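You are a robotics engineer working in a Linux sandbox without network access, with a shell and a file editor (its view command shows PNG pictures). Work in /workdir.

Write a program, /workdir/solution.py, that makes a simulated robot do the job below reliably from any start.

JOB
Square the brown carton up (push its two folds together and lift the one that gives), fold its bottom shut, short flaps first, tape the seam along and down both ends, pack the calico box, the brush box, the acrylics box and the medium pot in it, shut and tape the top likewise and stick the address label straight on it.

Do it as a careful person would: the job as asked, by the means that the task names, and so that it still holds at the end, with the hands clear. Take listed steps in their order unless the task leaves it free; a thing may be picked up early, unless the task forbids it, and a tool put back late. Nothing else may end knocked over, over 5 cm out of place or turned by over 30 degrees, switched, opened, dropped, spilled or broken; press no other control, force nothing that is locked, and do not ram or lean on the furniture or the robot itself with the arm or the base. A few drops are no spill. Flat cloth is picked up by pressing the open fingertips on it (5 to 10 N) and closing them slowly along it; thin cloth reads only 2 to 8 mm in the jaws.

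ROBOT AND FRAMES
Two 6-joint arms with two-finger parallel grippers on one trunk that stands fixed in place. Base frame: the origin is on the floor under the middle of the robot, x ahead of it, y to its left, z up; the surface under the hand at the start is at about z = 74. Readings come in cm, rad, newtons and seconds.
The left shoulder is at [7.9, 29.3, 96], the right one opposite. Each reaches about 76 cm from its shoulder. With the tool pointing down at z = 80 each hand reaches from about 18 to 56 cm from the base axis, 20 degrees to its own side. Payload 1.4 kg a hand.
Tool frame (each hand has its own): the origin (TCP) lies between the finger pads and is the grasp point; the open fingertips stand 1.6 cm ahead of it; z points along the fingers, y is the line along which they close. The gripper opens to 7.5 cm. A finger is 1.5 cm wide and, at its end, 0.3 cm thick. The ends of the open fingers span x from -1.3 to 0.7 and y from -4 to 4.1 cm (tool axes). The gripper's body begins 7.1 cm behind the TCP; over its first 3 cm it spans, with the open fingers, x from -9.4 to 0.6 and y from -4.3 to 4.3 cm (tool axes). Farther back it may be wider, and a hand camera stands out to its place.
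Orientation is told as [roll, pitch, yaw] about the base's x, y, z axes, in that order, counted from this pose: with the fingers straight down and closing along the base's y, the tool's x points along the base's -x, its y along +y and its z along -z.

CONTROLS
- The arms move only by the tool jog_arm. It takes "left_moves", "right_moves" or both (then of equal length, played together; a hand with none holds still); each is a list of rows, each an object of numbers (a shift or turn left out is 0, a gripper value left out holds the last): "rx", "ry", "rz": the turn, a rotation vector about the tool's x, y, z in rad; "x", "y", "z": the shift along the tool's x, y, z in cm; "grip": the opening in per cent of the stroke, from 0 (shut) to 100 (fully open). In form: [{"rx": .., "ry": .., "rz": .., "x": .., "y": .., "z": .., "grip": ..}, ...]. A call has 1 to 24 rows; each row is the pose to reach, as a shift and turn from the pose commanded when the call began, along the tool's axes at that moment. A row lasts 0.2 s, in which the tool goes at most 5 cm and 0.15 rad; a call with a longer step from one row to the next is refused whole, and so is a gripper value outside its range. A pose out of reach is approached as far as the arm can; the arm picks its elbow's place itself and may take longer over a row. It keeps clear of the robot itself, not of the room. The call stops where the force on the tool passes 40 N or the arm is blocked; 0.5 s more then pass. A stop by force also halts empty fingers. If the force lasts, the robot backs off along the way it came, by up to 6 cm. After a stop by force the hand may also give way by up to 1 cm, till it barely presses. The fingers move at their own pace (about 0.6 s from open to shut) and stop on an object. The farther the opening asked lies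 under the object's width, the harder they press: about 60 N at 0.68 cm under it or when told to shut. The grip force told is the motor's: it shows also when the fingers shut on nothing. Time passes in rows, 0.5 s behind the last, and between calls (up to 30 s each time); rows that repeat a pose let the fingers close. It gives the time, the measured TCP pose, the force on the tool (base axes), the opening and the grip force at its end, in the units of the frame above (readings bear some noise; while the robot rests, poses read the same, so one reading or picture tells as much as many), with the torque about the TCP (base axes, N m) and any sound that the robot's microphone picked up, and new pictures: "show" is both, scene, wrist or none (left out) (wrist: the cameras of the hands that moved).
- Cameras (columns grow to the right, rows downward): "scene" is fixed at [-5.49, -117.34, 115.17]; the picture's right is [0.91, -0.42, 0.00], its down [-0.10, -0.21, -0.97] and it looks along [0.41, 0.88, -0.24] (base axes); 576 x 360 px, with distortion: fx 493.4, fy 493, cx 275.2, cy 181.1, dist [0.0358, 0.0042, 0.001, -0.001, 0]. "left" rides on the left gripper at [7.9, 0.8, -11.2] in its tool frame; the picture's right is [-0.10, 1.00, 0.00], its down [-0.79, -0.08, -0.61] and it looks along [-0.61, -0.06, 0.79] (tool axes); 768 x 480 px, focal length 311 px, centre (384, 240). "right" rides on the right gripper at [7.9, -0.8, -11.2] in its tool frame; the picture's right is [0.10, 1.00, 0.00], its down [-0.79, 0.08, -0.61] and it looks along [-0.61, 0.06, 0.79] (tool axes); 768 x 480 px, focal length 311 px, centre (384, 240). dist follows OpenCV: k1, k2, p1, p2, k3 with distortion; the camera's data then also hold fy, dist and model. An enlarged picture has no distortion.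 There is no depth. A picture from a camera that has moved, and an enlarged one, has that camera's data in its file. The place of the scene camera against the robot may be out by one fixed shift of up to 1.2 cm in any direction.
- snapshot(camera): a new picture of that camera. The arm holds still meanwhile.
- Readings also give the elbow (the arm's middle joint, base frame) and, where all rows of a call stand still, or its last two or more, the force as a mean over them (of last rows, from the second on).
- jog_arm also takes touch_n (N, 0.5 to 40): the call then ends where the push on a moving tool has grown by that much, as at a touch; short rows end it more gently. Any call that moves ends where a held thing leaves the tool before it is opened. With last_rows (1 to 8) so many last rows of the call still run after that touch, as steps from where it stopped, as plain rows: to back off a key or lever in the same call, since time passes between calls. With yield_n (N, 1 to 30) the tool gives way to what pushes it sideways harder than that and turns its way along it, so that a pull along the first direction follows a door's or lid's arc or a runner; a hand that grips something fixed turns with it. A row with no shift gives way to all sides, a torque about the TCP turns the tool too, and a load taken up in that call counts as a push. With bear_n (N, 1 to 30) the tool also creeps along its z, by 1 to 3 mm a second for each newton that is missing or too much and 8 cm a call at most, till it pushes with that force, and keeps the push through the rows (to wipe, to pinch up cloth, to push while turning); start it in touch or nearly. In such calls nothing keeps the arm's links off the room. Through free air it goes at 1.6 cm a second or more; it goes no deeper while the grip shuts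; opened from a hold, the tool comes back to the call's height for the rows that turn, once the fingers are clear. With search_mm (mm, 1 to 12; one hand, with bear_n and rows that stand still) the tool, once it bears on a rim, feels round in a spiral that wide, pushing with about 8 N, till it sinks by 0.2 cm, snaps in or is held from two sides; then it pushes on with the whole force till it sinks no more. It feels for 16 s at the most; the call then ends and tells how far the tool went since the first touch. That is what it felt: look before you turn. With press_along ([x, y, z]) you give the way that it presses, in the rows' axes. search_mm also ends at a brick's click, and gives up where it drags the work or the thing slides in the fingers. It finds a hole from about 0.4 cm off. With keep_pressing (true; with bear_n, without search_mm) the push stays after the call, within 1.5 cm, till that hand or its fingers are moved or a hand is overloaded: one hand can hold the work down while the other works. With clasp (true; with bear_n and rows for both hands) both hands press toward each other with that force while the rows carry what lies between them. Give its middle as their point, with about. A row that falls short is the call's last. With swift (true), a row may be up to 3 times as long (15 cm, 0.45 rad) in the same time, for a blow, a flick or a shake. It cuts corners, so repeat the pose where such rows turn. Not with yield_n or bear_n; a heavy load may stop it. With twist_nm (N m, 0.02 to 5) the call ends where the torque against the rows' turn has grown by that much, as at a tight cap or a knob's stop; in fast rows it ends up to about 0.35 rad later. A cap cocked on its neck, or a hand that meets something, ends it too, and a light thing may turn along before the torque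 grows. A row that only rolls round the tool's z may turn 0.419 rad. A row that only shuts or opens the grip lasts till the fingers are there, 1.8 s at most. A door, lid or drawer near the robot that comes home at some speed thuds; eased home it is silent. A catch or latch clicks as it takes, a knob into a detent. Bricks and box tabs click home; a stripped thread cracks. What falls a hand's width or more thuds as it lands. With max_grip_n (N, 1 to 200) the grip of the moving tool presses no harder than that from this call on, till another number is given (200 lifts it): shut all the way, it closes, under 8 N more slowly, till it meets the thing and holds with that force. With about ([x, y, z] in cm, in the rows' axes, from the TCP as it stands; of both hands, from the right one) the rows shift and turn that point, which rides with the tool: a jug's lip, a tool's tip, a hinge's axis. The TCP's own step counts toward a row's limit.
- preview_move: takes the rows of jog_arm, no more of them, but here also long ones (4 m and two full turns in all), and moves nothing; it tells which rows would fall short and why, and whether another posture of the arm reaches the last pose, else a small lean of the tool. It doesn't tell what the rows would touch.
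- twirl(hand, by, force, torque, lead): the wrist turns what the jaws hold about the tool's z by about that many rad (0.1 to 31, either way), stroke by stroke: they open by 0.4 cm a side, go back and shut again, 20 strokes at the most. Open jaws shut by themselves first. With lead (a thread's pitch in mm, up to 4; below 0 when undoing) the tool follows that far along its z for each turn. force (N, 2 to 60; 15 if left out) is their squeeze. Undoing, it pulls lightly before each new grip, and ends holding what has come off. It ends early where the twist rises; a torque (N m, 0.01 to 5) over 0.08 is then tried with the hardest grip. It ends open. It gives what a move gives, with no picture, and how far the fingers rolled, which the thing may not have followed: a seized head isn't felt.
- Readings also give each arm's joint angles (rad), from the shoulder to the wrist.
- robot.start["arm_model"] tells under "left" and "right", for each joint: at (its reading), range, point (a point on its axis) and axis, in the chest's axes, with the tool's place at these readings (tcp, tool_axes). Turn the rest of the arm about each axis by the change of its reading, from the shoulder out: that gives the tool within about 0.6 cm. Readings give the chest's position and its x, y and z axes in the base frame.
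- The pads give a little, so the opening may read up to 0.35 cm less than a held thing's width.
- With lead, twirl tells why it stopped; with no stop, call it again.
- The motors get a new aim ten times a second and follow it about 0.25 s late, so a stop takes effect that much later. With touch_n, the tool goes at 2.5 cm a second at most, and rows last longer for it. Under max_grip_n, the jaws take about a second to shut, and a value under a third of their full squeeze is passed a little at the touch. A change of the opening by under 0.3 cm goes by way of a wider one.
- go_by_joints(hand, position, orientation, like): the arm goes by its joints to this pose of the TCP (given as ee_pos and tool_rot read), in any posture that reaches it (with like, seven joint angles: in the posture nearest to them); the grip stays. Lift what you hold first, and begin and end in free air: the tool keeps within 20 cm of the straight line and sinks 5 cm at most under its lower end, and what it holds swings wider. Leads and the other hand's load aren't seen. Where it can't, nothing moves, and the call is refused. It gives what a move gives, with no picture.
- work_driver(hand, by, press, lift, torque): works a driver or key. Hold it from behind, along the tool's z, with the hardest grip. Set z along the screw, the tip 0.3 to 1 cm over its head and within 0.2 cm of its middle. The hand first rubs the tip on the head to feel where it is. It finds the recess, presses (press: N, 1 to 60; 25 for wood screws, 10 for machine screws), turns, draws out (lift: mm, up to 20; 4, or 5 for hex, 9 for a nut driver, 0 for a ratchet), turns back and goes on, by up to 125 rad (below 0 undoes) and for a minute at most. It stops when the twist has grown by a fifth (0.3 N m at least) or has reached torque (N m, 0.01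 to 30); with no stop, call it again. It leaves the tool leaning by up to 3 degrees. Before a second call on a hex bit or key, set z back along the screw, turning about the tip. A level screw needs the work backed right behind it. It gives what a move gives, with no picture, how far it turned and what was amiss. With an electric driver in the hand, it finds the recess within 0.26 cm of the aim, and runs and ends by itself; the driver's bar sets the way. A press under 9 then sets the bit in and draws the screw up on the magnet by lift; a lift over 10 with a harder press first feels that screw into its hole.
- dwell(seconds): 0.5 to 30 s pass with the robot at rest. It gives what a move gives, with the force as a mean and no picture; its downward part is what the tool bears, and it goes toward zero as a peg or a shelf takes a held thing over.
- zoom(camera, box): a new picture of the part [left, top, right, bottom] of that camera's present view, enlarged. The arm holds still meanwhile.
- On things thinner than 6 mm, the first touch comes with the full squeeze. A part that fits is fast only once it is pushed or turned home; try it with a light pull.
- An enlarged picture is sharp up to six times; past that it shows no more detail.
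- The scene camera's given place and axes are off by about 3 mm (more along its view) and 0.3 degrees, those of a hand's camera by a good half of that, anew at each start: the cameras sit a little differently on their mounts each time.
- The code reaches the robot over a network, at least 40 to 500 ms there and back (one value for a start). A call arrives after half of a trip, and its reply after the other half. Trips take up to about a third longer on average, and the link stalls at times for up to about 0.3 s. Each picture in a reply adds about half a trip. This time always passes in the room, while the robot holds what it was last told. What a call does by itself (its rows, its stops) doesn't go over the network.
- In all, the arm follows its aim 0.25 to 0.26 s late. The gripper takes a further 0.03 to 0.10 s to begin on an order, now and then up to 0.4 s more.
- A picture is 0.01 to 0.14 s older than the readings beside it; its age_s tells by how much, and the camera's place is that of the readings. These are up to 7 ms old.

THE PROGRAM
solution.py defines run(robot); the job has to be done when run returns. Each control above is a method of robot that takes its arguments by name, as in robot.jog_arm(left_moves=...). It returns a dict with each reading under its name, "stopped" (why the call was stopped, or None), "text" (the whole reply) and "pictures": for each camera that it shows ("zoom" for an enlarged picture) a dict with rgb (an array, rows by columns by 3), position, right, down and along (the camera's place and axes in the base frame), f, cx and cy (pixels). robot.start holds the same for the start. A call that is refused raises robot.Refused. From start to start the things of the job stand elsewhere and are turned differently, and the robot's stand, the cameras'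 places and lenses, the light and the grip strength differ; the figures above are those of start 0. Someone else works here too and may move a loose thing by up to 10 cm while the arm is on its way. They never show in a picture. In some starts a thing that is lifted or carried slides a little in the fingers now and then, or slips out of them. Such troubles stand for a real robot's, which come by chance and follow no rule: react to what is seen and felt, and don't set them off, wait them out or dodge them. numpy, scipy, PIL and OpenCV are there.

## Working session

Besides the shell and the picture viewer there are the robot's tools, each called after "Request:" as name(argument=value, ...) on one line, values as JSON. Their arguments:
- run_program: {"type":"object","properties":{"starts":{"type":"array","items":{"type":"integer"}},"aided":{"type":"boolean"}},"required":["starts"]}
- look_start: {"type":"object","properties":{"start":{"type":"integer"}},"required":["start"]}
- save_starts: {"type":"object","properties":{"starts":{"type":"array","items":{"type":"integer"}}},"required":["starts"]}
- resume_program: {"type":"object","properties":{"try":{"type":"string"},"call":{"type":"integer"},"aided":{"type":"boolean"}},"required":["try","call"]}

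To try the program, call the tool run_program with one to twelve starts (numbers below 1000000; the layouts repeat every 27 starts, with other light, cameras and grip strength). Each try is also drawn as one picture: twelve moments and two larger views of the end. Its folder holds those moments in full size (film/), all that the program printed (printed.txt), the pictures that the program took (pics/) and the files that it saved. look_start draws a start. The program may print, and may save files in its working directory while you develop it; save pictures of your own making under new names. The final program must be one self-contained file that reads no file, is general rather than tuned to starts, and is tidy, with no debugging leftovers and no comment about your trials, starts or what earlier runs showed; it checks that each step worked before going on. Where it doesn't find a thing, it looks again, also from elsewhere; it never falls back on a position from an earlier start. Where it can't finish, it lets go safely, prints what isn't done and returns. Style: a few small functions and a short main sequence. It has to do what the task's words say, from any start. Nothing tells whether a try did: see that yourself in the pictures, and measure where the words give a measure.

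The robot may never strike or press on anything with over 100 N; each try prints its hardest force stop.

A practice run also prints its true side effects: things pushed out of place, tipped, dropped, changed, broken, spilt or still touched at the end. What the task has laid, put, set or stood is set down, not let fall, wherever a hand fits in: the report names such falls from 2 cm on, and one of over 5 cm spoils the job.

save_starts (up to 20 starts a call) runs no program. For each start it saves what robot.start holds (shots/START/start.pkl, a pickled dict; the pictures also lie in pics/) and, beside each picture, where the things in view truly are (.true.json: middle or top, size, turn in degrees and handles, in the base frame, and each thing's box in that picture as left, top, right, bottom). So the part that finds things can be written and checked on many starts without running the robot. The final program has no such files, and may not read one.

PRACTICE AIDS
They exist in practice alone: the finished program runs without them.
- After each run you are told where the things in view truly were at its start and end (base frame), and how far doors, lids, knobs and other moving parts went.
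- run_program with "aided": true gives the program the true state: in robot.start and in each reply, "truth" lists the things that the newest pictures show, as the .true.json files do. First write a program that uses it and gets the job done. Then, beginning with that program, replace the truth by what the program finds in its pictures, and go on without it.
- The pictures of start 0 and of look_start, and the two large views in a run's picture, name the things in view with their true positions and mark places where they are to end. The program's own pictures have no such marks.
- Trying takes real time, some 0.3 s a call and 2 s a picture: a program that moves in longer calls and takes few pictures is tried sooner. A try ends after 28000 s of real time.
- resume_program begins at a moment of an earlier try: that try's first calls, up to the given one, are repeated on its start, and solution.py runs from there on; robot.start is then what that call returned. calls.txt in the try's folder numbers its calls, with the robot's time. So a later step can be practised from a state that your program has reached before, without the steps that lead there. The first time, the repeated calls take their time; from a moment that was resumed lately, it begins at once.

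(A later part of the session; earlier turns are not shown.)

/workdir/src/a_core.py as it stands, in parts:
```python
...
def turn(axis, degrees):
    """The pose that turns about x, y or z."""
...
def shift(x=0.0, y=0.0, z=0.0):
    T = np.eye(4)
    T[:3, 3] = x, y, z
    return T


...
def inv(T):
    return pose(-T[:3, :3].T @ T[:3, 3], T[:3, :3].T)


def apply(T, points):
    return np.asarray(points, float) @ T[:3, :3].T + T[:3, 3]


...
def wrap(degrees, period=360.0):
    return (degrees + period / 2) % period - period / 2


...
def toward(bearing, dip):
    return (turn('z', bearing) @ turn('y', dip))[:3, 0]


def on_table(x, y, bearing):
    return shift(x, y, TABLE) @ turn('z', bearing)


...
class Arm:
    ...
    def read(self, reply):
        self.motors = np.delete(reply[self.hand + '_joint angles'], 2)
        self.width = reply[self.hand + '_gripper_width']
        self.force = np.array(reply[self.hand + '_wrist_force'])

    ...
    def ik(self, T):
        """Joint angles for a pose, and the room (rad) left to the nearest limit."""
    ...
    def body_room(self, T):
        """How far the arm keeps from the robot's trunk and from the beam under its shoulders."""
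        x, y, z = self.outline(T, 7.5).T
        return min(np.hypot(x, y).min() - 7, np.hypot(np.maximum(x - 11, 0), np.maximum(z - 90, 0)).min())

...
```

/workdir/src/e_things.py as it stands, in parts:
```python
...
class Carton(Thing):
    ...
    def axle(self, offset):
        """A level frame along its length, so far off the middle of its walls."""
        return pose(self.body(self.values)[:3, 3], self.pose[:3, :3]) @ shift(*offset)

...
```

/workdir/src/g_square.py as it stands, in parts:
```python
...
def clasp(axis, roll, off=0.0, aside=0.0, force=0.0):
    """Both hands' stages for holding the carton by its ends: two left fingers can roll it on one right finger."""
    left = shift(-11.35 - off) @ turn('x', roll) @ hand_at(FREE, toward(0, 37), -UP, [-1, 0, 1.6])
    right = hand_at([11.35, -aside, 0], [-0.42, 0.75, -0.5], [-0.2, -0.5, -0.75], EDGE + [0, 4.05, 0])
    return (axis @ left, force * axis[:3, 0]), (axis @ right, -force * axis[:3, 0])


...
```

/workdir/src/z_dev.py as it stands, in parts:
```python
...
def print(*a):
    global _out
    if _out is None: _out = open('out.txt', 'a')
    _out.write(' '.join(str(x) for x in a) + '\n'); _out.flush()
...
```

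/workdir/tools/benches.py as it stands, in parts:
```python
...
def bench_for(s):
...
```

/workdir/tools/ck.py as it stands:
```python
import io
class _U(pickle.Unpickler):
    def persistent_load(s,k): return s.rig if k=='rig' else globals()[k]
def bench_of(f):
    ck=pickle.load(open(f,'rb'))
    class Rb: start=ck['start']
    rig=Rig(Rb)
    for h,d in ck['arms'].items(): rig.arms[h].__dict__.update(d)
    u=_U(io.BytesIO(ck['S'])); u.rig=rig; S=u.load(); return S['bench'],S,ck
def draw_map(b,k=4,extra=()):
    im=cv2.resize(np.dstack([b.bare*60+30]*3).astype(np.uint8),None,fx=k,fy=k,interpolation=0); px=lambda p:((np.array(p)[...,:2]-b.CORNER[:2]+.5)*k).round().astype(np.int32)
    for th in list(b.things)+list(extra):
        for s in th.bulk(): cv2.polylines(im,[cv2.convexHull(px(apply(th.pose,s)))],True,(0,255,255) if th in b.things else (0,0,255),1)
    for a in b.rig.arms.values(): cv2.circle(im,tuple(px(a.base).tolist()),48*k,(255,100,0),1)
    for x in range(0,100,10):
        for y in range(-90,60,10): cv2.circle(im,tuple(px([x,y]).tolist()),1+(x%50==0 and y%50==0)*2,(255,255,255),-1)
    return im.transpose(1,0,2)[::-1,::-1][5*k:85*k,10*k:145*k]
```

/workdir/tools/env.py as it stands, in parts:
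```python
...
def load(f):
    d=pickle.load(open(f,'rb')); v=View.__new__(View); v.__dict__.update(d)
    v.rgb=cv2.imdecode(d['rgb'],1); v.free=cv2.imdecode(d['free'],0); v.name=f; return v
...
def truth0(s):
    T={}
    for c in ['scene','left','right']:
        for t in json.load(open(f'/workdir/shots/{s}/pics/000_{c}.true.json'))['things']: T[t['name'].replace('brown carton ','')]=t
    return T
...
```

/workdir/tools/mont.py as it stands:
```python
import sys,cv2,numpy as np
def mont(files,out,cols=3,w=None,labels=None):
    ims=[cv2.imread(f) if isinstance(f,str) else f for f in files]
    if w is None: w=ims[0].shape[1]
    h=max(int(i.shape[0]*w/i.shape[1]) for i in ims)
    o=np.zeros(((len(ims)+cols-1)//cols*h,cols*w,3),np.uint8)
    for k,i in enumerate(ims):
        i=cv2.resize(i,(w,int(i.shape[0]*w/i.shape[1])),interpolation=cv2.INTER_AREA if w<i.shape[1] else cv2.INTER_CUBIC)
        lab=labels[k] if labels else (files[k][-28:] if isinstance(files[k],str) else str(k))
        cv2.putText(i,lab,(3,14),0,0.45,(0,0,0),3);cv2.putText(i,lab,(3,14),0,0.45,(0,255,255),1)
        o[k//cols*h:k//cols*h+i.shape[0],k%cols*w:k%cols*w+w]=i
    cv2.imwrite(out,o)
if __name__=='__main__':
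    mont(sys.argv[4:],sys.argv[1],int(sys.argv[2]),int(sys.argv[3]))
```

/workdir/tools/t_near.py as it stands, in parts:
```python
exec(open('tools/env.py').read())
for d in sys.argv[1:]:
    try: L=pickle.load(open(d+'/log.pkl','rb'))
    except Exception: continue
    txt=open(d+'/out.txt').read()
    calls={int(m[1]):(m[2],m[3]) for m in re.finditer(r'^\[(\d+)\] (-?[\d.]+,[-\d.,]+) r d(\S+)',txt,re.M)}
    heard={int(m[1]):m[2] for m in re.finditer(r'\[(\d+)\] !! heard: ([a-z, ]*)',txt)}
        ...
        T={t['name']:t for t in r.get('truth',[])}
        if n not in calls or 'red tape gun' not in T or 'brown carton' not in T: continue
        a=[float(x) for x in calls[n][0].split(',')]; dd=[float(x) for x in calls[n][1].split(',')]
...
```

```bash
cd /workdir && cat > tools/t_side.py <<'P'
exec(open('tools/env.py').read())
import collections
D=collections.defaultdict(list); E=[]
for d in sys.argv[1:]:
    try: L=pickle.load(open(d+'/log.pkl','rb'))
    except Exception: continue
    txt=open(d+'/out.txt').read()
    calls={int(m[1]):(m[2],m[3]) for m in re.finditer(r'^\[(\d+)\] (-?[\d.]+,[-\d.,]+) r d(\S+)',txt,re.M)}
    aside=0; seen=set()
    for n,k,r in L:
        if n not in calls: continue
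        T={t['name']:t for t in r.get('truth',[])}
        a=[float(x) for x in calls[n][0].split(',')]+[0,0]; dd=[float(x) for x in calls[n][1].split(',')]
        if a[0]==14.5: aside=0; seen=set(); E.append((d[5:],[]))
        y=aside+dd[1]
        if '109' in d: aside=np.clip(aside-.5*(y+.45),-.8,.8)
        if 'red tape gun' not in T or 'brown carton' not in T: continue
        g,c=T['red tape gun'],T['brown carton']; up=c['centre'][2]<82; yaw=-42+wrap(c['yaw']+42,180)
        K=shift(*(np.array(c['centre'][:2])+7.68*(-1 if up else 1)*toward(yaw+90,0)[:2]),83.95+.35 if up else 91.55)@turn('z',yaw)
        h=np.subtract(g['handles'][0],g['centre'])
        def R_(p): return (turn('z',yaw+p[0])@turn('x',90+p[1])@turn('z',p[2]-90))[:3,:3]
        p=least_squares(lambda p:np.r_[(R_(p)@[-9.4,-1.7,0]-h)/.05,(np.degrees(np.arccos(R_(p)[2,2]))-g['tilt'])/.3,p[0]/10],[0,0,a[2]]).x
        x=apply(inv(K),g['centre']+R_(p)@[14.15,-5.05,-.15])
        key=(a[2],a[3],a[4],a[1]<-3,a[0]==-12.3)
        if key in seen: continue
        seen.add(key); D[key].append((up,dd[1],x[1]-y,dd[0])); E[-1][1].append(x[1]-y)
for k,v in D.items():
    v=np.array(v); print(k[:3],'low'*k[3]+'T'*k[4],' | '.join(f"n{(v[:,0]==u).sum()} dx {np.median(v[v[:,0]==u,3]):.1f} dy {np.median(v[v[:,0]==u,1]):.1f}±{np.std(v[v[:,0]==u,1]):.1f} err {np.median(v[v[:,0]==u,2]):.1f}" for u in (0,1) if (v[:,0]==u).any()))
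print(' '.join(f"{d[1:3]}.{d[9:]}:{np.median(e[:5]):.1f}/{np.median(e[5:]):.1f}" for d,e in E if len(e)>6))
P
python3 tools/t_side.py runs/109_start* runs/108_start*
```

```text
(8.0, 0, 0) low n20 dx -0.3 dy -0.7±0.2 err -0.1 | n7 dx -0.7 dy -0.5±0.4 err -0.2
(5.0, 0, 0) low n20 dx 0.3 dy -0.5±0.2 err 0.1 | n7 dx 0.3 dy -0.5±0.4 err -0.0
(5.0, -5.0, 0.0) low n20 dx 0.3 dy -0.3±0.2 err -0.1 | n7 dx 0.4 dy -0.3±0.4 err -0.2
(5.0, -5.0, 0.0)  n19 dx 0.0 dy -0.6±0.2 err -0.3 | n7 dx 0.0 dy -0.5±0.2 err -0.3
(2.0, 0, 0)  n19 dx -0.2 dy -0.3±0.1 err -0.2 | n7 dx -0.2 dy -0.2±0.2 err -0.2
(0.0, 0.0, 0.0)  n19 dx -0.2 dy -0.4±0.1 err -0.1 | n7 dx -0.5 dy -0.2±0.3 err -0.0
(0.0, -0.3, -7.0)  n19 dx -0.3 dy 0.1±0.2 err -0.4 | n7 dx -0.2 dy 0.0±0.3 err -0.2
(10.0, -0.5, -7.0)  n19 dx 0.8 dy -0.2±0.1 err -0.3 | n7 dx 0.7 dy -0.2±0.2 err -0.3
(25.0, -0.8, -7.5)  n19 dx 0.5 dy -0.2±0.2 err -0.3 | n7 dx 0.4 dy -0.2±0.1 err -0.5
(38.0, -0.8, -7.5)  n19 dx 0.6 dy -0.3±0.3 err -0.5 | n7 dx 0.5 dy -0.3±0.1 err -0.4
(42.0, -0.8, -7.5)  n19 dx 0.7 dy -0.3±0.4 err -0.5 | n7 dx 0.7 dy -0.2±0.1 err -0.4
(47.0, 0, 0)  n19 dx 0.0 dy -0.4±0.1 err -0.2 | n7 dx 0.1 dy -0.5±0.2 err -0.1
(47.0, 0, 0) T n19 dx -1.1 dy 0.5±0.3 err -0.3 | n7 dx -1.3 dy 1.0±0.4 err -0.2
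(47.0, 6.0, 0.0)  n19 dx 1.3 dy -1.1±0.4 err 0.5 | n7 dx 1.0 dy -0.5±1.4 err -0.4
(47.0, 6.0, 0.0) low n17 dx 1.2 dy -1.0±0.5 err 1.0 | n5 dx 1.0 dy -0.9±1.4 err 0.3
(28.0, 0, 0) low n16 dx -0.2 dy -0.8±0.3 err 1.3 | n4 dx -0.0 dy -0.6±0.2 err 0.5
(10.0, 0, 0)  n20 dx 0.9 dy -0.7±0.4 err -1.6 | n7 dx 1.4 dy -0.1±0.2 err -0.8
(47.0, 6.0, 0.0) lowT n2 dx 1.9 dy -1.4±0.1 err 0.7
09.10:0.9/-0.0 09.24:-0.2/-0.3 09.25:-0.1/0.1 09.25:-0.2/-0.4 09.32:-0.4/-0.5 09.32:0.0/-0.2 09.32:-0.3/-0.4 09.33:-0.1/-0.4 09.42:0.2/-0.0 09.42:0.1/-0.0 09.43:1.6/1.1 09.43:-0.3/-0.4 09.43:-0.5/-0.4 09.43:0.1/-0.3 09.49:-0.5/-0.5 09.49:-0.5/-0.4 09.49:-0.6/-0.4 09.49:-0.4/0.0 09.49:-0.1/-0.2 08.10:1.4/1.0 08.16:-0.5/-0.9 08.16:-0.4/-0.6 08.16:-0.3/-0.6 08.24:0.2/0.1 08.24:0.9/0.9 08.25:0.4/-0.4
```

```bash
cd /workdir && ls runs/109_start43/v | grep ftap | head -20 | tr '\n' ' '; python3 tools/mont.py tmp/a.png 3 500 runs/109_start43/v/144_ftap.jpg runs/109_start43/v/151_ftap.jpg runs/109_start43/v/474_ftap.jpg
```

```text
074_ftap.jpg 074_ftap.pkl 077_ftap.jpg 077_ftap.pkl 090_ftap.jpg 090_ftap.pkl 142_ftap.jpg 142_ftap.pkl 144_ftap.jpg 144_ftap.pkl 151_ftap.jpg 151_ftap.pkl 186_ftap.jpg 186_ftap.pkl 189_ftap.jpg 189_ftap.pkl 202_ftap.jpg 202_ftap.pkl 228_ftap.jpg 228_ftap.pkl 
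```

View /workdir/tmp/a.png

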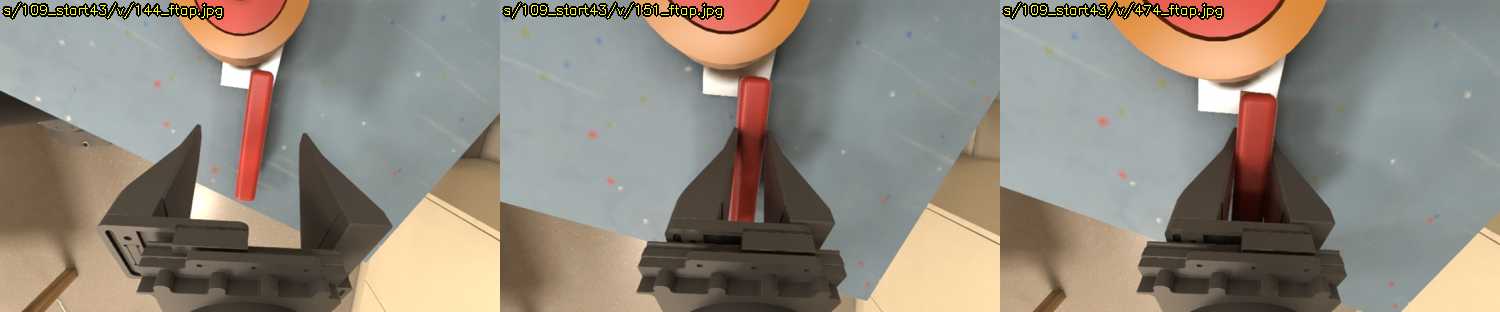

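```bash
cd /workdir && cat > tools/t_moved.py <<'P'
import pickle,numpy as np,sys,glob
np.set_printoptions(precision=1,suppress=True,linewidth=200)
for d in sys.argv[1:]:
    try: L=pickle.load(open(d+'/log.pkl','rb'))
    except Exception: continue
    last={}; prev=None
    for n,k,r in L:
        if 'left_ee_pos' not in r: continue
        for t in r.get('truth',[]):
            nm=t['name']
            if nm not in('red tape gun','calico box','brush box','acrylics box','medium pot','brown carton'): continue
            c=np.array(t['centre']); g=np.array(t['handles'][0]) if t.get('handles') else c
            dist=min(np.linalg.norm(np.subtract(r[h+'_ee_pos'],g)) for h in('left','right'))
            held=any(r[h+'_grip_force']>3 and r[h+'_gripper_width']>.5 for h in('left','right'))
            if nm in last:
                n0,c0,d0,h0=last[nm]
                if np.linalg.norm(c-c0)>2 and not held and not h0 and n-n0<4 and (nm!='brown carton' or min(d0,dist)>24): print(d[5:],nm,n0,n,c-c0,round(d0),round(dist))
            last[nm]=n,c,dist,held
P
python3 tools/t_moved.py runs/109_start* runs/108_start* runs/09?_start* runs/08?_start* | head -30
```

```text
109_start10 red tape gun 112 113 [-1.4  3.3  0. ] 8 8
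109_start10 calico box 285 287 [5.  5.2 0. ] 11 10
109_start10 calico box 291 292 [ 2.1 -2.1 -1. ] 10 12
109_start25 red tape gun 156 157 [-2.6  2.1  0. ] 8 8
109_start42 brush box 265 267 [6.5 2.6 0. ] 14 15
109_start43 calico box 436 437 [ 1.2 -1.9  0. ] 15 12
109_start43 brush box 436 437 [ 1.3 -1.8  0. ] 12 10
109_start43 acrylics box 436 437 [ 1.2 -1.7  0. ] 18 14
108_start10 red tape gun 91 92 [-1.4  3.5  0. ] 8 8
108_start24 calico box 438 439 [0.6 2.  0. ] 19 19
090_start10 red tape gun 94 95 [-1.   2.5  0. ] 7 8
092_start10 red tape gun 91 92 [-1.2  2.8  0. ] 8 8
093_start10 red tape gun 92 93 [-1.3  3.1  0. ] 8 8
093_start31 red tape gun 81 82 [0.4 2.5 0. ] 7 8
093_start31 red tape gun 556 557 [ 0.3 -3.2  0. ] 8 8
098_start31 brush box 121 122 [-1.8  2.9  0. ] 26 26
080_start10 red tape gun 94 95 [-0.9  2.1  0. ] 8 8
082_start10 red tape gun 93 94 [-1.5  3.3  0. ] 8 8
083_start10 red tape gun 91 92 [-1.1  2.8  0. ] 8 8
086_start1 calico box 25 27 [-2.3 -4.5  0. ] 10 7
086_start10 red tape gun 94 95 [-0.9  2.4  0. ] 8 8
088_start1 brown carton 137 139 [-0.2 -3.6 -2.4] 94 111
089_start10 red tape gun 94 95 [-1.3  2.9  0. ] 7 8
```

```bash
cd /workdir && for d in runs/109_start* runs/108_start* runs/09?_start*; do awk -v d=${d:5} '/checkpoint bottom/{f=1} /checkpoint over/{f=0} f&&/clasp l|down l/{n++; if(n<=4) print d, $0}' $d/out.txt | sed -E 's/ W[0-9?].*//; s/_start/./' ; done | cut -c1-120
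```

```text
109.10 [249] clasp l d-.1,.6,.2 F9,-0,-0 r d.2,-.7,.1 F-7,1,-1 | C-.2,.4 y-1
109.10 [251] down l d.3,1.0,.9 F9,-2,-1 r d.3,-.1,1.2 F-6,0,-1 | C.1,-1.5 y-0 t129 
109.24 [245] clasp l d.1,.1,.1 F6,-0,-0 r d-.4,-.4,.1 F-6,1,-0 | C-.2,.2 y0
109.24 [247] down l d.2,.1,1.8 F12,-3,-3 r d0,.6,1.8 F-6,-0,-3 | C.0,-1.4 y1 t150 
109.25 [235] clasp l d-.1,.2,.0 F6,-0,0 r d-.2,-.7,-1.1 F-7,-1,1 | C-.3,0 y-0
109.25 [237] down l d-.4,-.3,-.3 F8,-1,-0 r d-.6,-.8,.1 F-6,1,-0 | C-.7,.2 y0 t180 
109.25 [246] clasp l d.2,.2,.4 F6,-0,0 r d.1,-.7,.1 F-6,1,-0 | C.0,-.4 y-1 t180  
109.25 [248] down l d.0,.4,.4 F8,-1,-0 r d-.2,-1.0,-.3 F-5,1,-0 | C-.4,-.5 y-4
109.32 [333] clasp l d.1,.1,.2 F6,-0,1 r d-.2,.2,-.7 F-6,-0,-1 | C-.1,.1 y-1
109.32 [335] down l d-.1,0,-.1 F8,-1,0 r d-.4,.1,-.7 F-6,0,-0 | C-.4,.4 y2 t180 
109.32 [344] clasp l d.2,.1,.2 F7,0,-0 r d-.2,-.7,-.8 F-7,-0,1 | C.0,-.4 y-1 t180  
109.32 [346] down l d-.1,.2,.1 F8,-1,0 r d-.5,-.8,-.1 F-5,1,-0 | C-.4,.1 y-0 t89 
109.33 [232] clasp l d.1,.5,.2 F5,-1,1 r d0,-.3,.6 F-6,1,-1 | C0,.2 y-0
109.33 [234] down l d.3,.2,2.0 F12,-3,-4 r d.1,.7,1.4 F-6,-1,-3 | C.3,-1.1 y1 t151 
109.42 [244] clasp l d-.2,.3,.1 F8,-0,-0 r d.4,-.5,.5 F-6,1,-1 | C-.4,-.1 y-1 
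109.42 [246] down l d.1,-.3,1.0 F8,-1,-2 r d.1,-.1,.3 F-6,0,-0 | C0,-.7 y3 t167 
109.42 [255] clasp l d.2,.4,.3 F6,-0,0 r d-.1,-.4,-.8 F-6,-0,1 | C0,-.5 y-1 t180  
109.42 [257] down l d.0,.7,-.2 F7,-1,0 r d-.2,-.7,-.4 F-6,0,0 | C-.2,.5 y0
109.43 [288] clasp l d0,.2,.2 F8,-0,0 r d.2,-.7,-.9 F-7,-0,-0 | C-.3,-.3 y-1
109.43 [290] down l d-.4,.1,-.1 F7,-0,1 r d-.4,-.5,-.2 F-4,0,-2 | C-.7,.6 y2 t180 
109.43 [299] clasp l d-.1,0,.1 F9,0,-0 r d-.2,-.6,-.6 F-6,-1,-0 | C-.3,-.3 y-0 t180  
109.43 [301] down l d-.5,0,.0 F9,-1,0 r d-.5,-.8,.2 F-5,1,-2 | C-.8,.2 y0
109.49 [457] clasp l d0,.6,-.2 F5,-1,1 r d.2,-.4,-.3 F-6,0,0 | C0,.1 y-0 
109.49 [459] down l d-.4,-.2,-.1 F8,-1,-1 r d-.4,-.5,.3 F-6,0,-1 | C-.3,.2 y-2 t179 
109.49 [468] clasp l d0,.3,0 F6,-0,0 r d-.1,-.2,-.1 F-6,-0,0 | C0,-.4 y-0 t180  
109.49 [470] down l d-.2,.1,.2 F7,-0,0 r d-.1,-.7,-.4 F-6,1,-0 | C-.2,-.2 y-4
108.10 [221] clasp l d.0,.5,.0 F7,-0,-0 r d.1,-.4,.2 F-7,0,0 | C-.1,.2 y1
108.10 [223] down l d0,.5,.7 F8,-1,-2 r d-.1,.2,.8 F-5,1,-0 | C-.2,-1.7 y0 t125 
108.10 [232] clasp l d.2,.1,.3 F7,0,-0 r d-.1,-.7,-.3 F-7,-0,1 | C.0,-.3 y0
108.10 [234] down l d.1,.4,.5 F9,-1,-2 r d-.3,-.8,.2 F-6,1,-0 | C-.6,-7.4 y-4 t3 
108.24 [345] clasp l d-.4,.5,.1 F8,-1,-0 r d.4,-.1,.6 F-7,0,-0 | C-.6,.4 y-3 
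108.24 [347] down l d.1,-.2,.8 F8,-1,-1 r d.1,.0,.4 F-6,0,1 | C.1,-1.2 y6 t177 
108.24 [356] clasp l d.0,.5,.2 F7,-0,-0 r d-.3,-.4,-.2 F-7,0,0 | C-.2,-.2 y-1 t180  
108.24 [358] down l d.0,-.2,.8 F8,-0,-1 r d-.1,-.1,.3 F-7,-1,-0 | C.1,-.7 y3
108.25 [221] clasp l d-.1,.1,-.3 F6,-1,0 r d-.3,-.4,-1.2 F-7,-1,2 | C-.3,0 y-0
108.25 [223] down l d-.4,-.3,.2 F8,-1,0 r d-.6,-.4,.1 F-6,1,0 | C-.7,.5 y-0 t179 
108.25 [232] clasp l d-.2,.4,-.2 F6,-1,0 r d-.4,-.1,.1 F-6,0,1 | C-.4,-.2 y-1 t180  
108.25 [234] down l d-.4,-.4,.3 F8,0,0 r d-.6,.1,0 F-6,-0,1 | C-.7,-.2 y-1 t86 
092.1 [256] clasp l d-.3,.5,0 F9,-1,0 r d.4,-1.0,-.6 F-8,-0,0 | C-.4,.2 y-2 
092.1 [258] down l d-.7,-.3,.0 F10,-1,1 r d.1,-.5,.9 F-5,2,-2 | C-.8,.4 y-1 t180 
092.1 [267] clasp l d-.3,-.1,.0 F9,1,-0 r d.4,-.5,-.8 F-7,-1,-0 | C-.2,.0 y-1 t180  
092.1 [269] down l d-.9,-.8,.1 F9,0,0 r d.1,-.2,.5 F-5,0,-1 | C-.9,.2 y1
092.10 [257] clasp l d.1,0,.4 F6,-0,-0 r d.2,-.4,-.4 F-7,0,0 | C.0,.2 y1
092.10 [259] down l d.2,-.5,1.6 F10,-1,-3 r d.4,-.6,1.3 F-7,2,-2 | C.2,-1.0 y2 t166 
093.31 [238] clasp l d.1,.2,.2 F5,-0,1 r d.2,-.4,.4 F-6,1,1 | C.1,.4 y-0 
093.31 [240] down l d-.1,.0,.3 F8,-1,-1 r d0,-.4,.4 F-5,0,-0 | C0,-.2 y-2 t180 
093.31 [249] clasp l d.1,.4,.1 F6,-0,1 r d0,.0,.1 F-7,-1,1 | C.1,.2 y-1 t180  
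093.31 [251] down l d-.3,-.1,.2 F9,-0,-1 r d-.4,-.2,-.1 F-6,0,0 | C-.2,.0 y-1 t89 
```

```bash
cd /workdir && grep -E "find carton|Mishap" runs/109_start24/out.txt | tail -8 | cut -c1-200; cat tools/env.py tools/benches.py | cut -c1-220; cat > tmp/t.py <<'P'
exec(open('tools/env.py').read()); exec(open('tools/benches.py').read())
b=bench_for(24); L,R=b.rig.left,b.rig.right; c=b.carton
S=on_table(47.2,-16.3,-42)
for st in (2,3):
  for dx,dy in ((0,0),(-2,-4),(-2,-8),(-2,-12),(-2,8)):
    c.values=np.r_[apply(S,[dx,dy,0])[:2],-42,90,0,0,0,0,st]; o=f'{st} {dx},{dy}: '
    for piv,roll in (((0,-1.3,0),35),((0,3.5,2),35),((0,3.5,2),0),((0,3.5,2),-35),((0,0,2),-35),((0,0,2),-55)):
        (l,_),(r,_)=clasp(c.axle(piv),roll,2.2,6); o+=f' | {L.body_room(l):.1f} {L.ik(l)[1]:.2f} R {R.body_room(r):.0f} {R.ik(r)[1]:.2f}'
    print(o)
P
python3 tmp/t.py
```

```text
[251] find carton  s0.90 41.4,-21.8,-39.8,99.0  err 1.2,-.8,.5,9.0 
Mishap: out of reach, approached as far as the arm can: row 1 (row 1: the arm would meet the robot's body; short by 2.5 cm and 0.017 rad).
[290] find carton  s0.92 40.2,-21.2,-40.7,89.4  err 0,-.2,-.4,-.6 
Mishap: out of reach, approached as far as the arm can: row 1 (row 1: the arm would meet the robot's body; short by 2.1 cm and 0.017 rad).
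[329] find carton  s0.91 40.3,-21.3,-40.4,89.8  err .0,-.4,-.1,-.2 
Mishap: out of reach, approached as far as the arm can: row 1 (row 1: the arm would meet the robot's body; short by 2.1 cm and 0.017 rad).
[368] find carton  s0.95 40.2,-21.4,-40.6,90.0  err 0,-.4,-.3,0 
Mishap: out of reach, approached as far as the arm can: row 1 (row 1: the arm would meet the robot's body; short by 2.0 cm and 0.017 rad).
import glob,os,pickle,sys,json
os.environ['OPENBLAS_NUM_THREADS']='1'
for f in sorted(glob.glob('/workdir/src/[a-y]_*.py')): exec(compile(open(f).read(),f,'exec'))
np.set_printoptions(precision=2,suppress=True,linewidth=220)
sys.path.insert(0,'/workdir/tools')
from mont import mont
def load(f):
    d=pickle.load(open(f,'rb')); v=View.__new__(View); v.__dict__.update(d)
    v.rgb=cv2.imdecode(d['rgb'],1); v.free=cv2.imdecode(d['free'],0); v.name=f; return v
def start(s): return pickle.load(open(f'/workdir/shots/{s}/start.pkl','rb'))
def truth0(s):
    T={}
    for c in ['scene','left','right']:
        for t in json.load(open(f'/workdir/shots/{s}/pics/000_{c}.true.json'))['things']: T[t['name'].replace('brown carton ','')]=t
    return T
def draw_box(im,v,T,size,col=(0,255,0),k=1):
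    P=np.array([[a,b,c] for a in(-1,1) for b in(-1,1) for c in(-1,1)])*np.array(size)/2; uv=((v.project(apply(T,P))+.5)*k-.5)
    for i in range(8):
        for b in(1,2,4):
            if not i&b: cv2.line(im,tuple((uv[i]*16).astype(int).tolist()),tuple((uv[i|b]*16).astype(int).tolist()),col,1,cv2.LINE_AA,4)
def draw_line(im,v,P,col=(0,255,0),closed=False,k=1):
    cv2.polylines(im,[(((v.project(P)+.5)*k-.5)*16).astype(np.int32)],closed,col,1,cv2.LINE_AA,4)

def survey_views(d):
    V=[load(f) for f in sorted(glob.glob(d+'/v/*_sv*.pkl'))]
    for v in V: v.grey=np.median(V[HANDS.index(v.hand)].rgb[380:450,250:500],axis=(0,1))
    return V,pickle.load(open(d+'/ck_cal.pkl','rb'))['truth']
# benches for all surveyed layouts (cached values)
exec(open('/workdir/tools/env.py').read()); exec(open('/workdir/tools/ck.py').read())
def bench_for(s):
    global survey
    d=sorted(glob.glob(f'/workdir/runs/*_start{s}/v/*_sv15.pkl'))[-1].split('/v/')[0]; ck=pickle.load(open(d+'/ck_cal.pkl','rb'))
    class Rb: start=ck['start']
    rig=Rig(Rb)
    for h,e in ck['arms'].items(): rig.arms[h].__dict__.update(e)
    c=f'/workdir/tmp/bench{s}.pkl'
    if not os.path.exists(c):
        survey=lambda rig:survey_views(d)[0]; b=Bench(rig); pickle.dump(([t.values for t in b.things],b.bare),open(c,'wb'))
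    V,bare=pickle.load(open(c,'rb')); b=Bench.__new__(Bench); b.rig,b.carton,b.gun,b.label,b.goods=rig,Carton(),Gun(),Label(),goods(); b.things=[b.carton,b.gun,b.label]+b.goods; b.bare=bare
    for t,v in zip(b.things,V): t.values=v
    b.truth=ck['truth']; return b
ALL=sorted({int(f.split('_start')[1].split('/')[0]) for f in glob.glob('/workdir/runs/*/v/*_sv15.pkl')})
2 0,0:  | 6.4 0.81 R 22 0.34 | 9.7 0.87 R 22 0.21 | 13.9 0.81 R 22 0.21 | 14.2 0.77 R 22 0.21 | 11.8 0.76 R 22 0.31 | 12.2 0.56 R 22 0.31
2 -2,-4:  | 2.2 0.73 R 23 0.37 | 5.8 0.81 R 23 0.43 | 9.7 0.76 R 23 0.43 | 10.0 0.67 R 23 0.43 | 7.7 0.68 R 23 0.35 | 8.0 0.46 R 23 0.35
2 -2,-8:  | 0.0 0.67 R 22 0.26 | 3.4 0.74 R 23 0.34 | 7.0 0.81 R 23 0.34 | 7.3 0.68 R 23 0.34 | 5.0 0.70 R 23 0.24 | 5.4 0.44 R 23 0.24
2 -2,-12:  | 0.0 0.62 R 22 0.16 | 2.0 0.68 R 23 0.23 | 4.3 0.89 R 23 0.23 | 4.7 0.71 R 23 0.23 | 2.3 0.75 R 22 0.14 | 2.7 0.44 R 22 0.14
2 -2,8:  | 9.4 0.73 R 23 0.36 | 12.3 0.69 R 22 0.04 | 17.5 0.72 R 22 0.04 | 18.1 0.79 R 22 0.04 | 15.7 0.73 R 23 0.27 | 16.1 0.68 R 23 0.27
3 0,0:  | 6.0 0.81 R 22 0.40 | 8.9 0.86 R 22 0.25 | 13.8 0.79 R 22 0.25 | 14.2 0.77 R 22 0.25 | 11.8 0.74 R 22 0.36 | 12.2 0.47 R 22 0.36
3 -2,-4:  | 2.2 0.73 R 22 0.44 | 5.4 0.81 R 23 0.50 | 9.7 0.74 R 23 0.50 | 10.0 0.66 R 23 0.50 | 7.7 0.67 R 23 0.42 | 8.0 0.36 R 23 0.42
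3 -2,-8:  | 0.0 0.67 R 22 0.33 | 2.7 0.74 R 23 0.41 | 7.0 0.79 R 23 0.41 | 7.3 0.67 R 23 0.41 | 5.0 0.67 R 22 0.32 | 5.4 0.34 R 22 0.32
3 -2,-12:  | 0.0 0.62 R 21 0.22 | 0.1 0.68 R 22 0.30 | 4.3 0.87 R 22 0.30 | 4.7 0.67 R 22 0.30 | 2.3 0.69 R 22 0.21 | 2.7 0.34 R 22 0.21
3 -2,8:  | 8.5 0.73 R 23 0.38 | 11.2 0.68 R 22 0.09 | 16.5 0.70 R 22 0.09 | 18.1 0.78 R 22 0.09 | 15.7 0.72 R 23 0.31 | 16.1 0.59 R 23 0.31
```

```bash
cd /workdir && awk '/checkpoint over/{f=1} f' runs/109_start10/out.txt | cut -c1-125 | head -48; python3 - <<'P'
import pickle,numpy as np
np.set_printoptions(precision=1,suppress=True,linewidth=200)
L=pickle.load(open('/workdir/runs/109_start10/log.pkl','rb')); last={}
for n,k,r in L:
    if 280<n<312:
        o=''
        for t in r.get('truth',[]):
            if t['name'] in('calico box','brush box','acrylics box','medium pot'):
                c=np.r_[t['centre'],t['yaw']/10,t['tilt']/10]
                if np.abs(c-last.get(t['name'],0)).max()>.3: o+=f" {t['name'][:3]} {c[:3]} y{t['yaw']} t{t['tilt']}"
                last[t['name']]=c
        if o: print(n,k,r.get('left_gripper_width'),o)
P
```

```text
== checkpoint over at call 269, 762 s, real 675
[271] find calico  s0.94 36.3,15.5,1.7  err -.2,-.2,-.3 
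[273] find calico  s0.94 36.3,15.6,2.2  err -.2,-.1,.2 
[284] find calico  s0.95 36.3,-0.3,29.3  err -.4,-.1,.3 
style cal 0.0,-2.5,10.0,-12.0 [36.3 -0.3 29.3]
[286] find calico  s0.94 36.5,-0.3,28.8  err -.2,-.1,-.2 
Mishap: the calico box is not in the fingers.
   at [293] pack_goods>pack>take>_check>check_load
[301] find carton  s0.90 47.2,-16.5,-41.7,90.1 3,1,1,4 err -.2,-.1,-.7,.1 91 F -0 -1 0 1
[307] find brush   s0.88 37.0,22.0,12.8  err -.1,-.4,-1.2 
[309] find brush   s0.89 36.8,22.1,13.4  err -.3,-.3,-.6 
Mishap: the brush box does not come down.
   at [316] pack_goods>pack>bring_near>carry>put_down
[329] find carton  s0.90 46.7,-16.7,-41.2,89.7 4,0,2,4 err -.6,-.3,-.2,-.3 91 F -0 -1 0 1
[334] find brush   s0.91 36.7,22.5,12.7  err .0,-.2,-1.3 
[336] find brush   s0.90 36.4,22.5,13.0  err -.3,-.2,-1.0 
Mishap: the brush box does not come down.
   at [344] pack_goods>pack>bring_near>carry>put_down
[356] find carton  s0.91 47.1,-16.5,-41.7,90.1 3,1,1,3 err -.2,-.1,-.7,.1 91 F -0 -1 0 1
[360] find brush   s0.88 36.0,22.8,11.9  err -.1,-.3,-1.1 
[362] find brush   s0.90 35.8,23.0,12.1  err -.3,-.1,-.9 
Mishap: the brush box does not come down.
   at [369] pack_goods>pack>bring_near>carry>put_down
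EXC Abort() experiment:2016 > steps:2014 > persevere:1809 > note_mishap:1943
end 370 calls 1018 s real 920 cpu 75
281 jog_arm 5.95  cal [36.7 -0.2 75.8] y29.0 t0 bru [37.1 22.4 75. ] y14.0 t0 acr [32.7  8.  75.7] y8.0 t0 med [53.3 13.7 75.9] y61.0 t0
282 jog_arm 5.95  acr [32.4  8.2 75.7] y9.0 t0
287 jog_arm 5.95  cal [41.7  5.  75.8] y29.0 t0
290 jog_arm 5.95  cal [41.4  4.9 76.8] y29.0 t7
291 jog_arm 5.95  cal [41.2  4.8 77.4] y29.0 t11
292 jog_arm 5.95  cal [43.3  2.7 76.4] y26.0 t4
293 jog_arm 5.95  cal [43.5  2.7 75.8] y25.0 t0
```

```bash
cd /workdir && ls runs/109_start10/ ; grep -n "^30[2-5]" runs/109_start10/calls.txt | cut -c1-100; ls runs/109_start10/pics | wc -l; ls runs/109_start10/pics | sed -n '100,200p' | grep -v json | tr '\n' ' ' | cut -c1-600
```

```text
calls.txt
ck_bottom.pkl
ck_cal.pkl
ck_fold1.pkl
ck_over.pkl
ck_room.pkl
ck_square.pkl
ck_stand1.pkl
film
film.png
log.pkl
out.txt
pics
printed.txt
solution.py
v
302:302 848.6 s jog_arm
303:303 849.0 s snapshot
304:304 851.4 s jog_arm
305:305 851.8 s snapshot
154
291_left.png 302_right.png 305_right.png 317_right.png 319_left.png 321_left.png 332_right.png 335_right.png 343_zoom.png 348_right.png 350_left.png 353_right.png 355_right.png 357_left.png 359_left.png 367_zoom.png 377_right.png 380_left.png 383_right.png 385_left.png 387_left.png 397_zoom.png 406_right.png 408_left.png 410_right.png 413_left.png 415_left.png 423_zoom.png 
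```

```bash
cd /workdir && python3 tools/mont.py tmp/a.png 3 450 runs/109_start10/pics/353_right.png $(ls runs/109_start25/v/*_out_r.jpg | sed -n '1p;4p')
```

```text
(no output)
```

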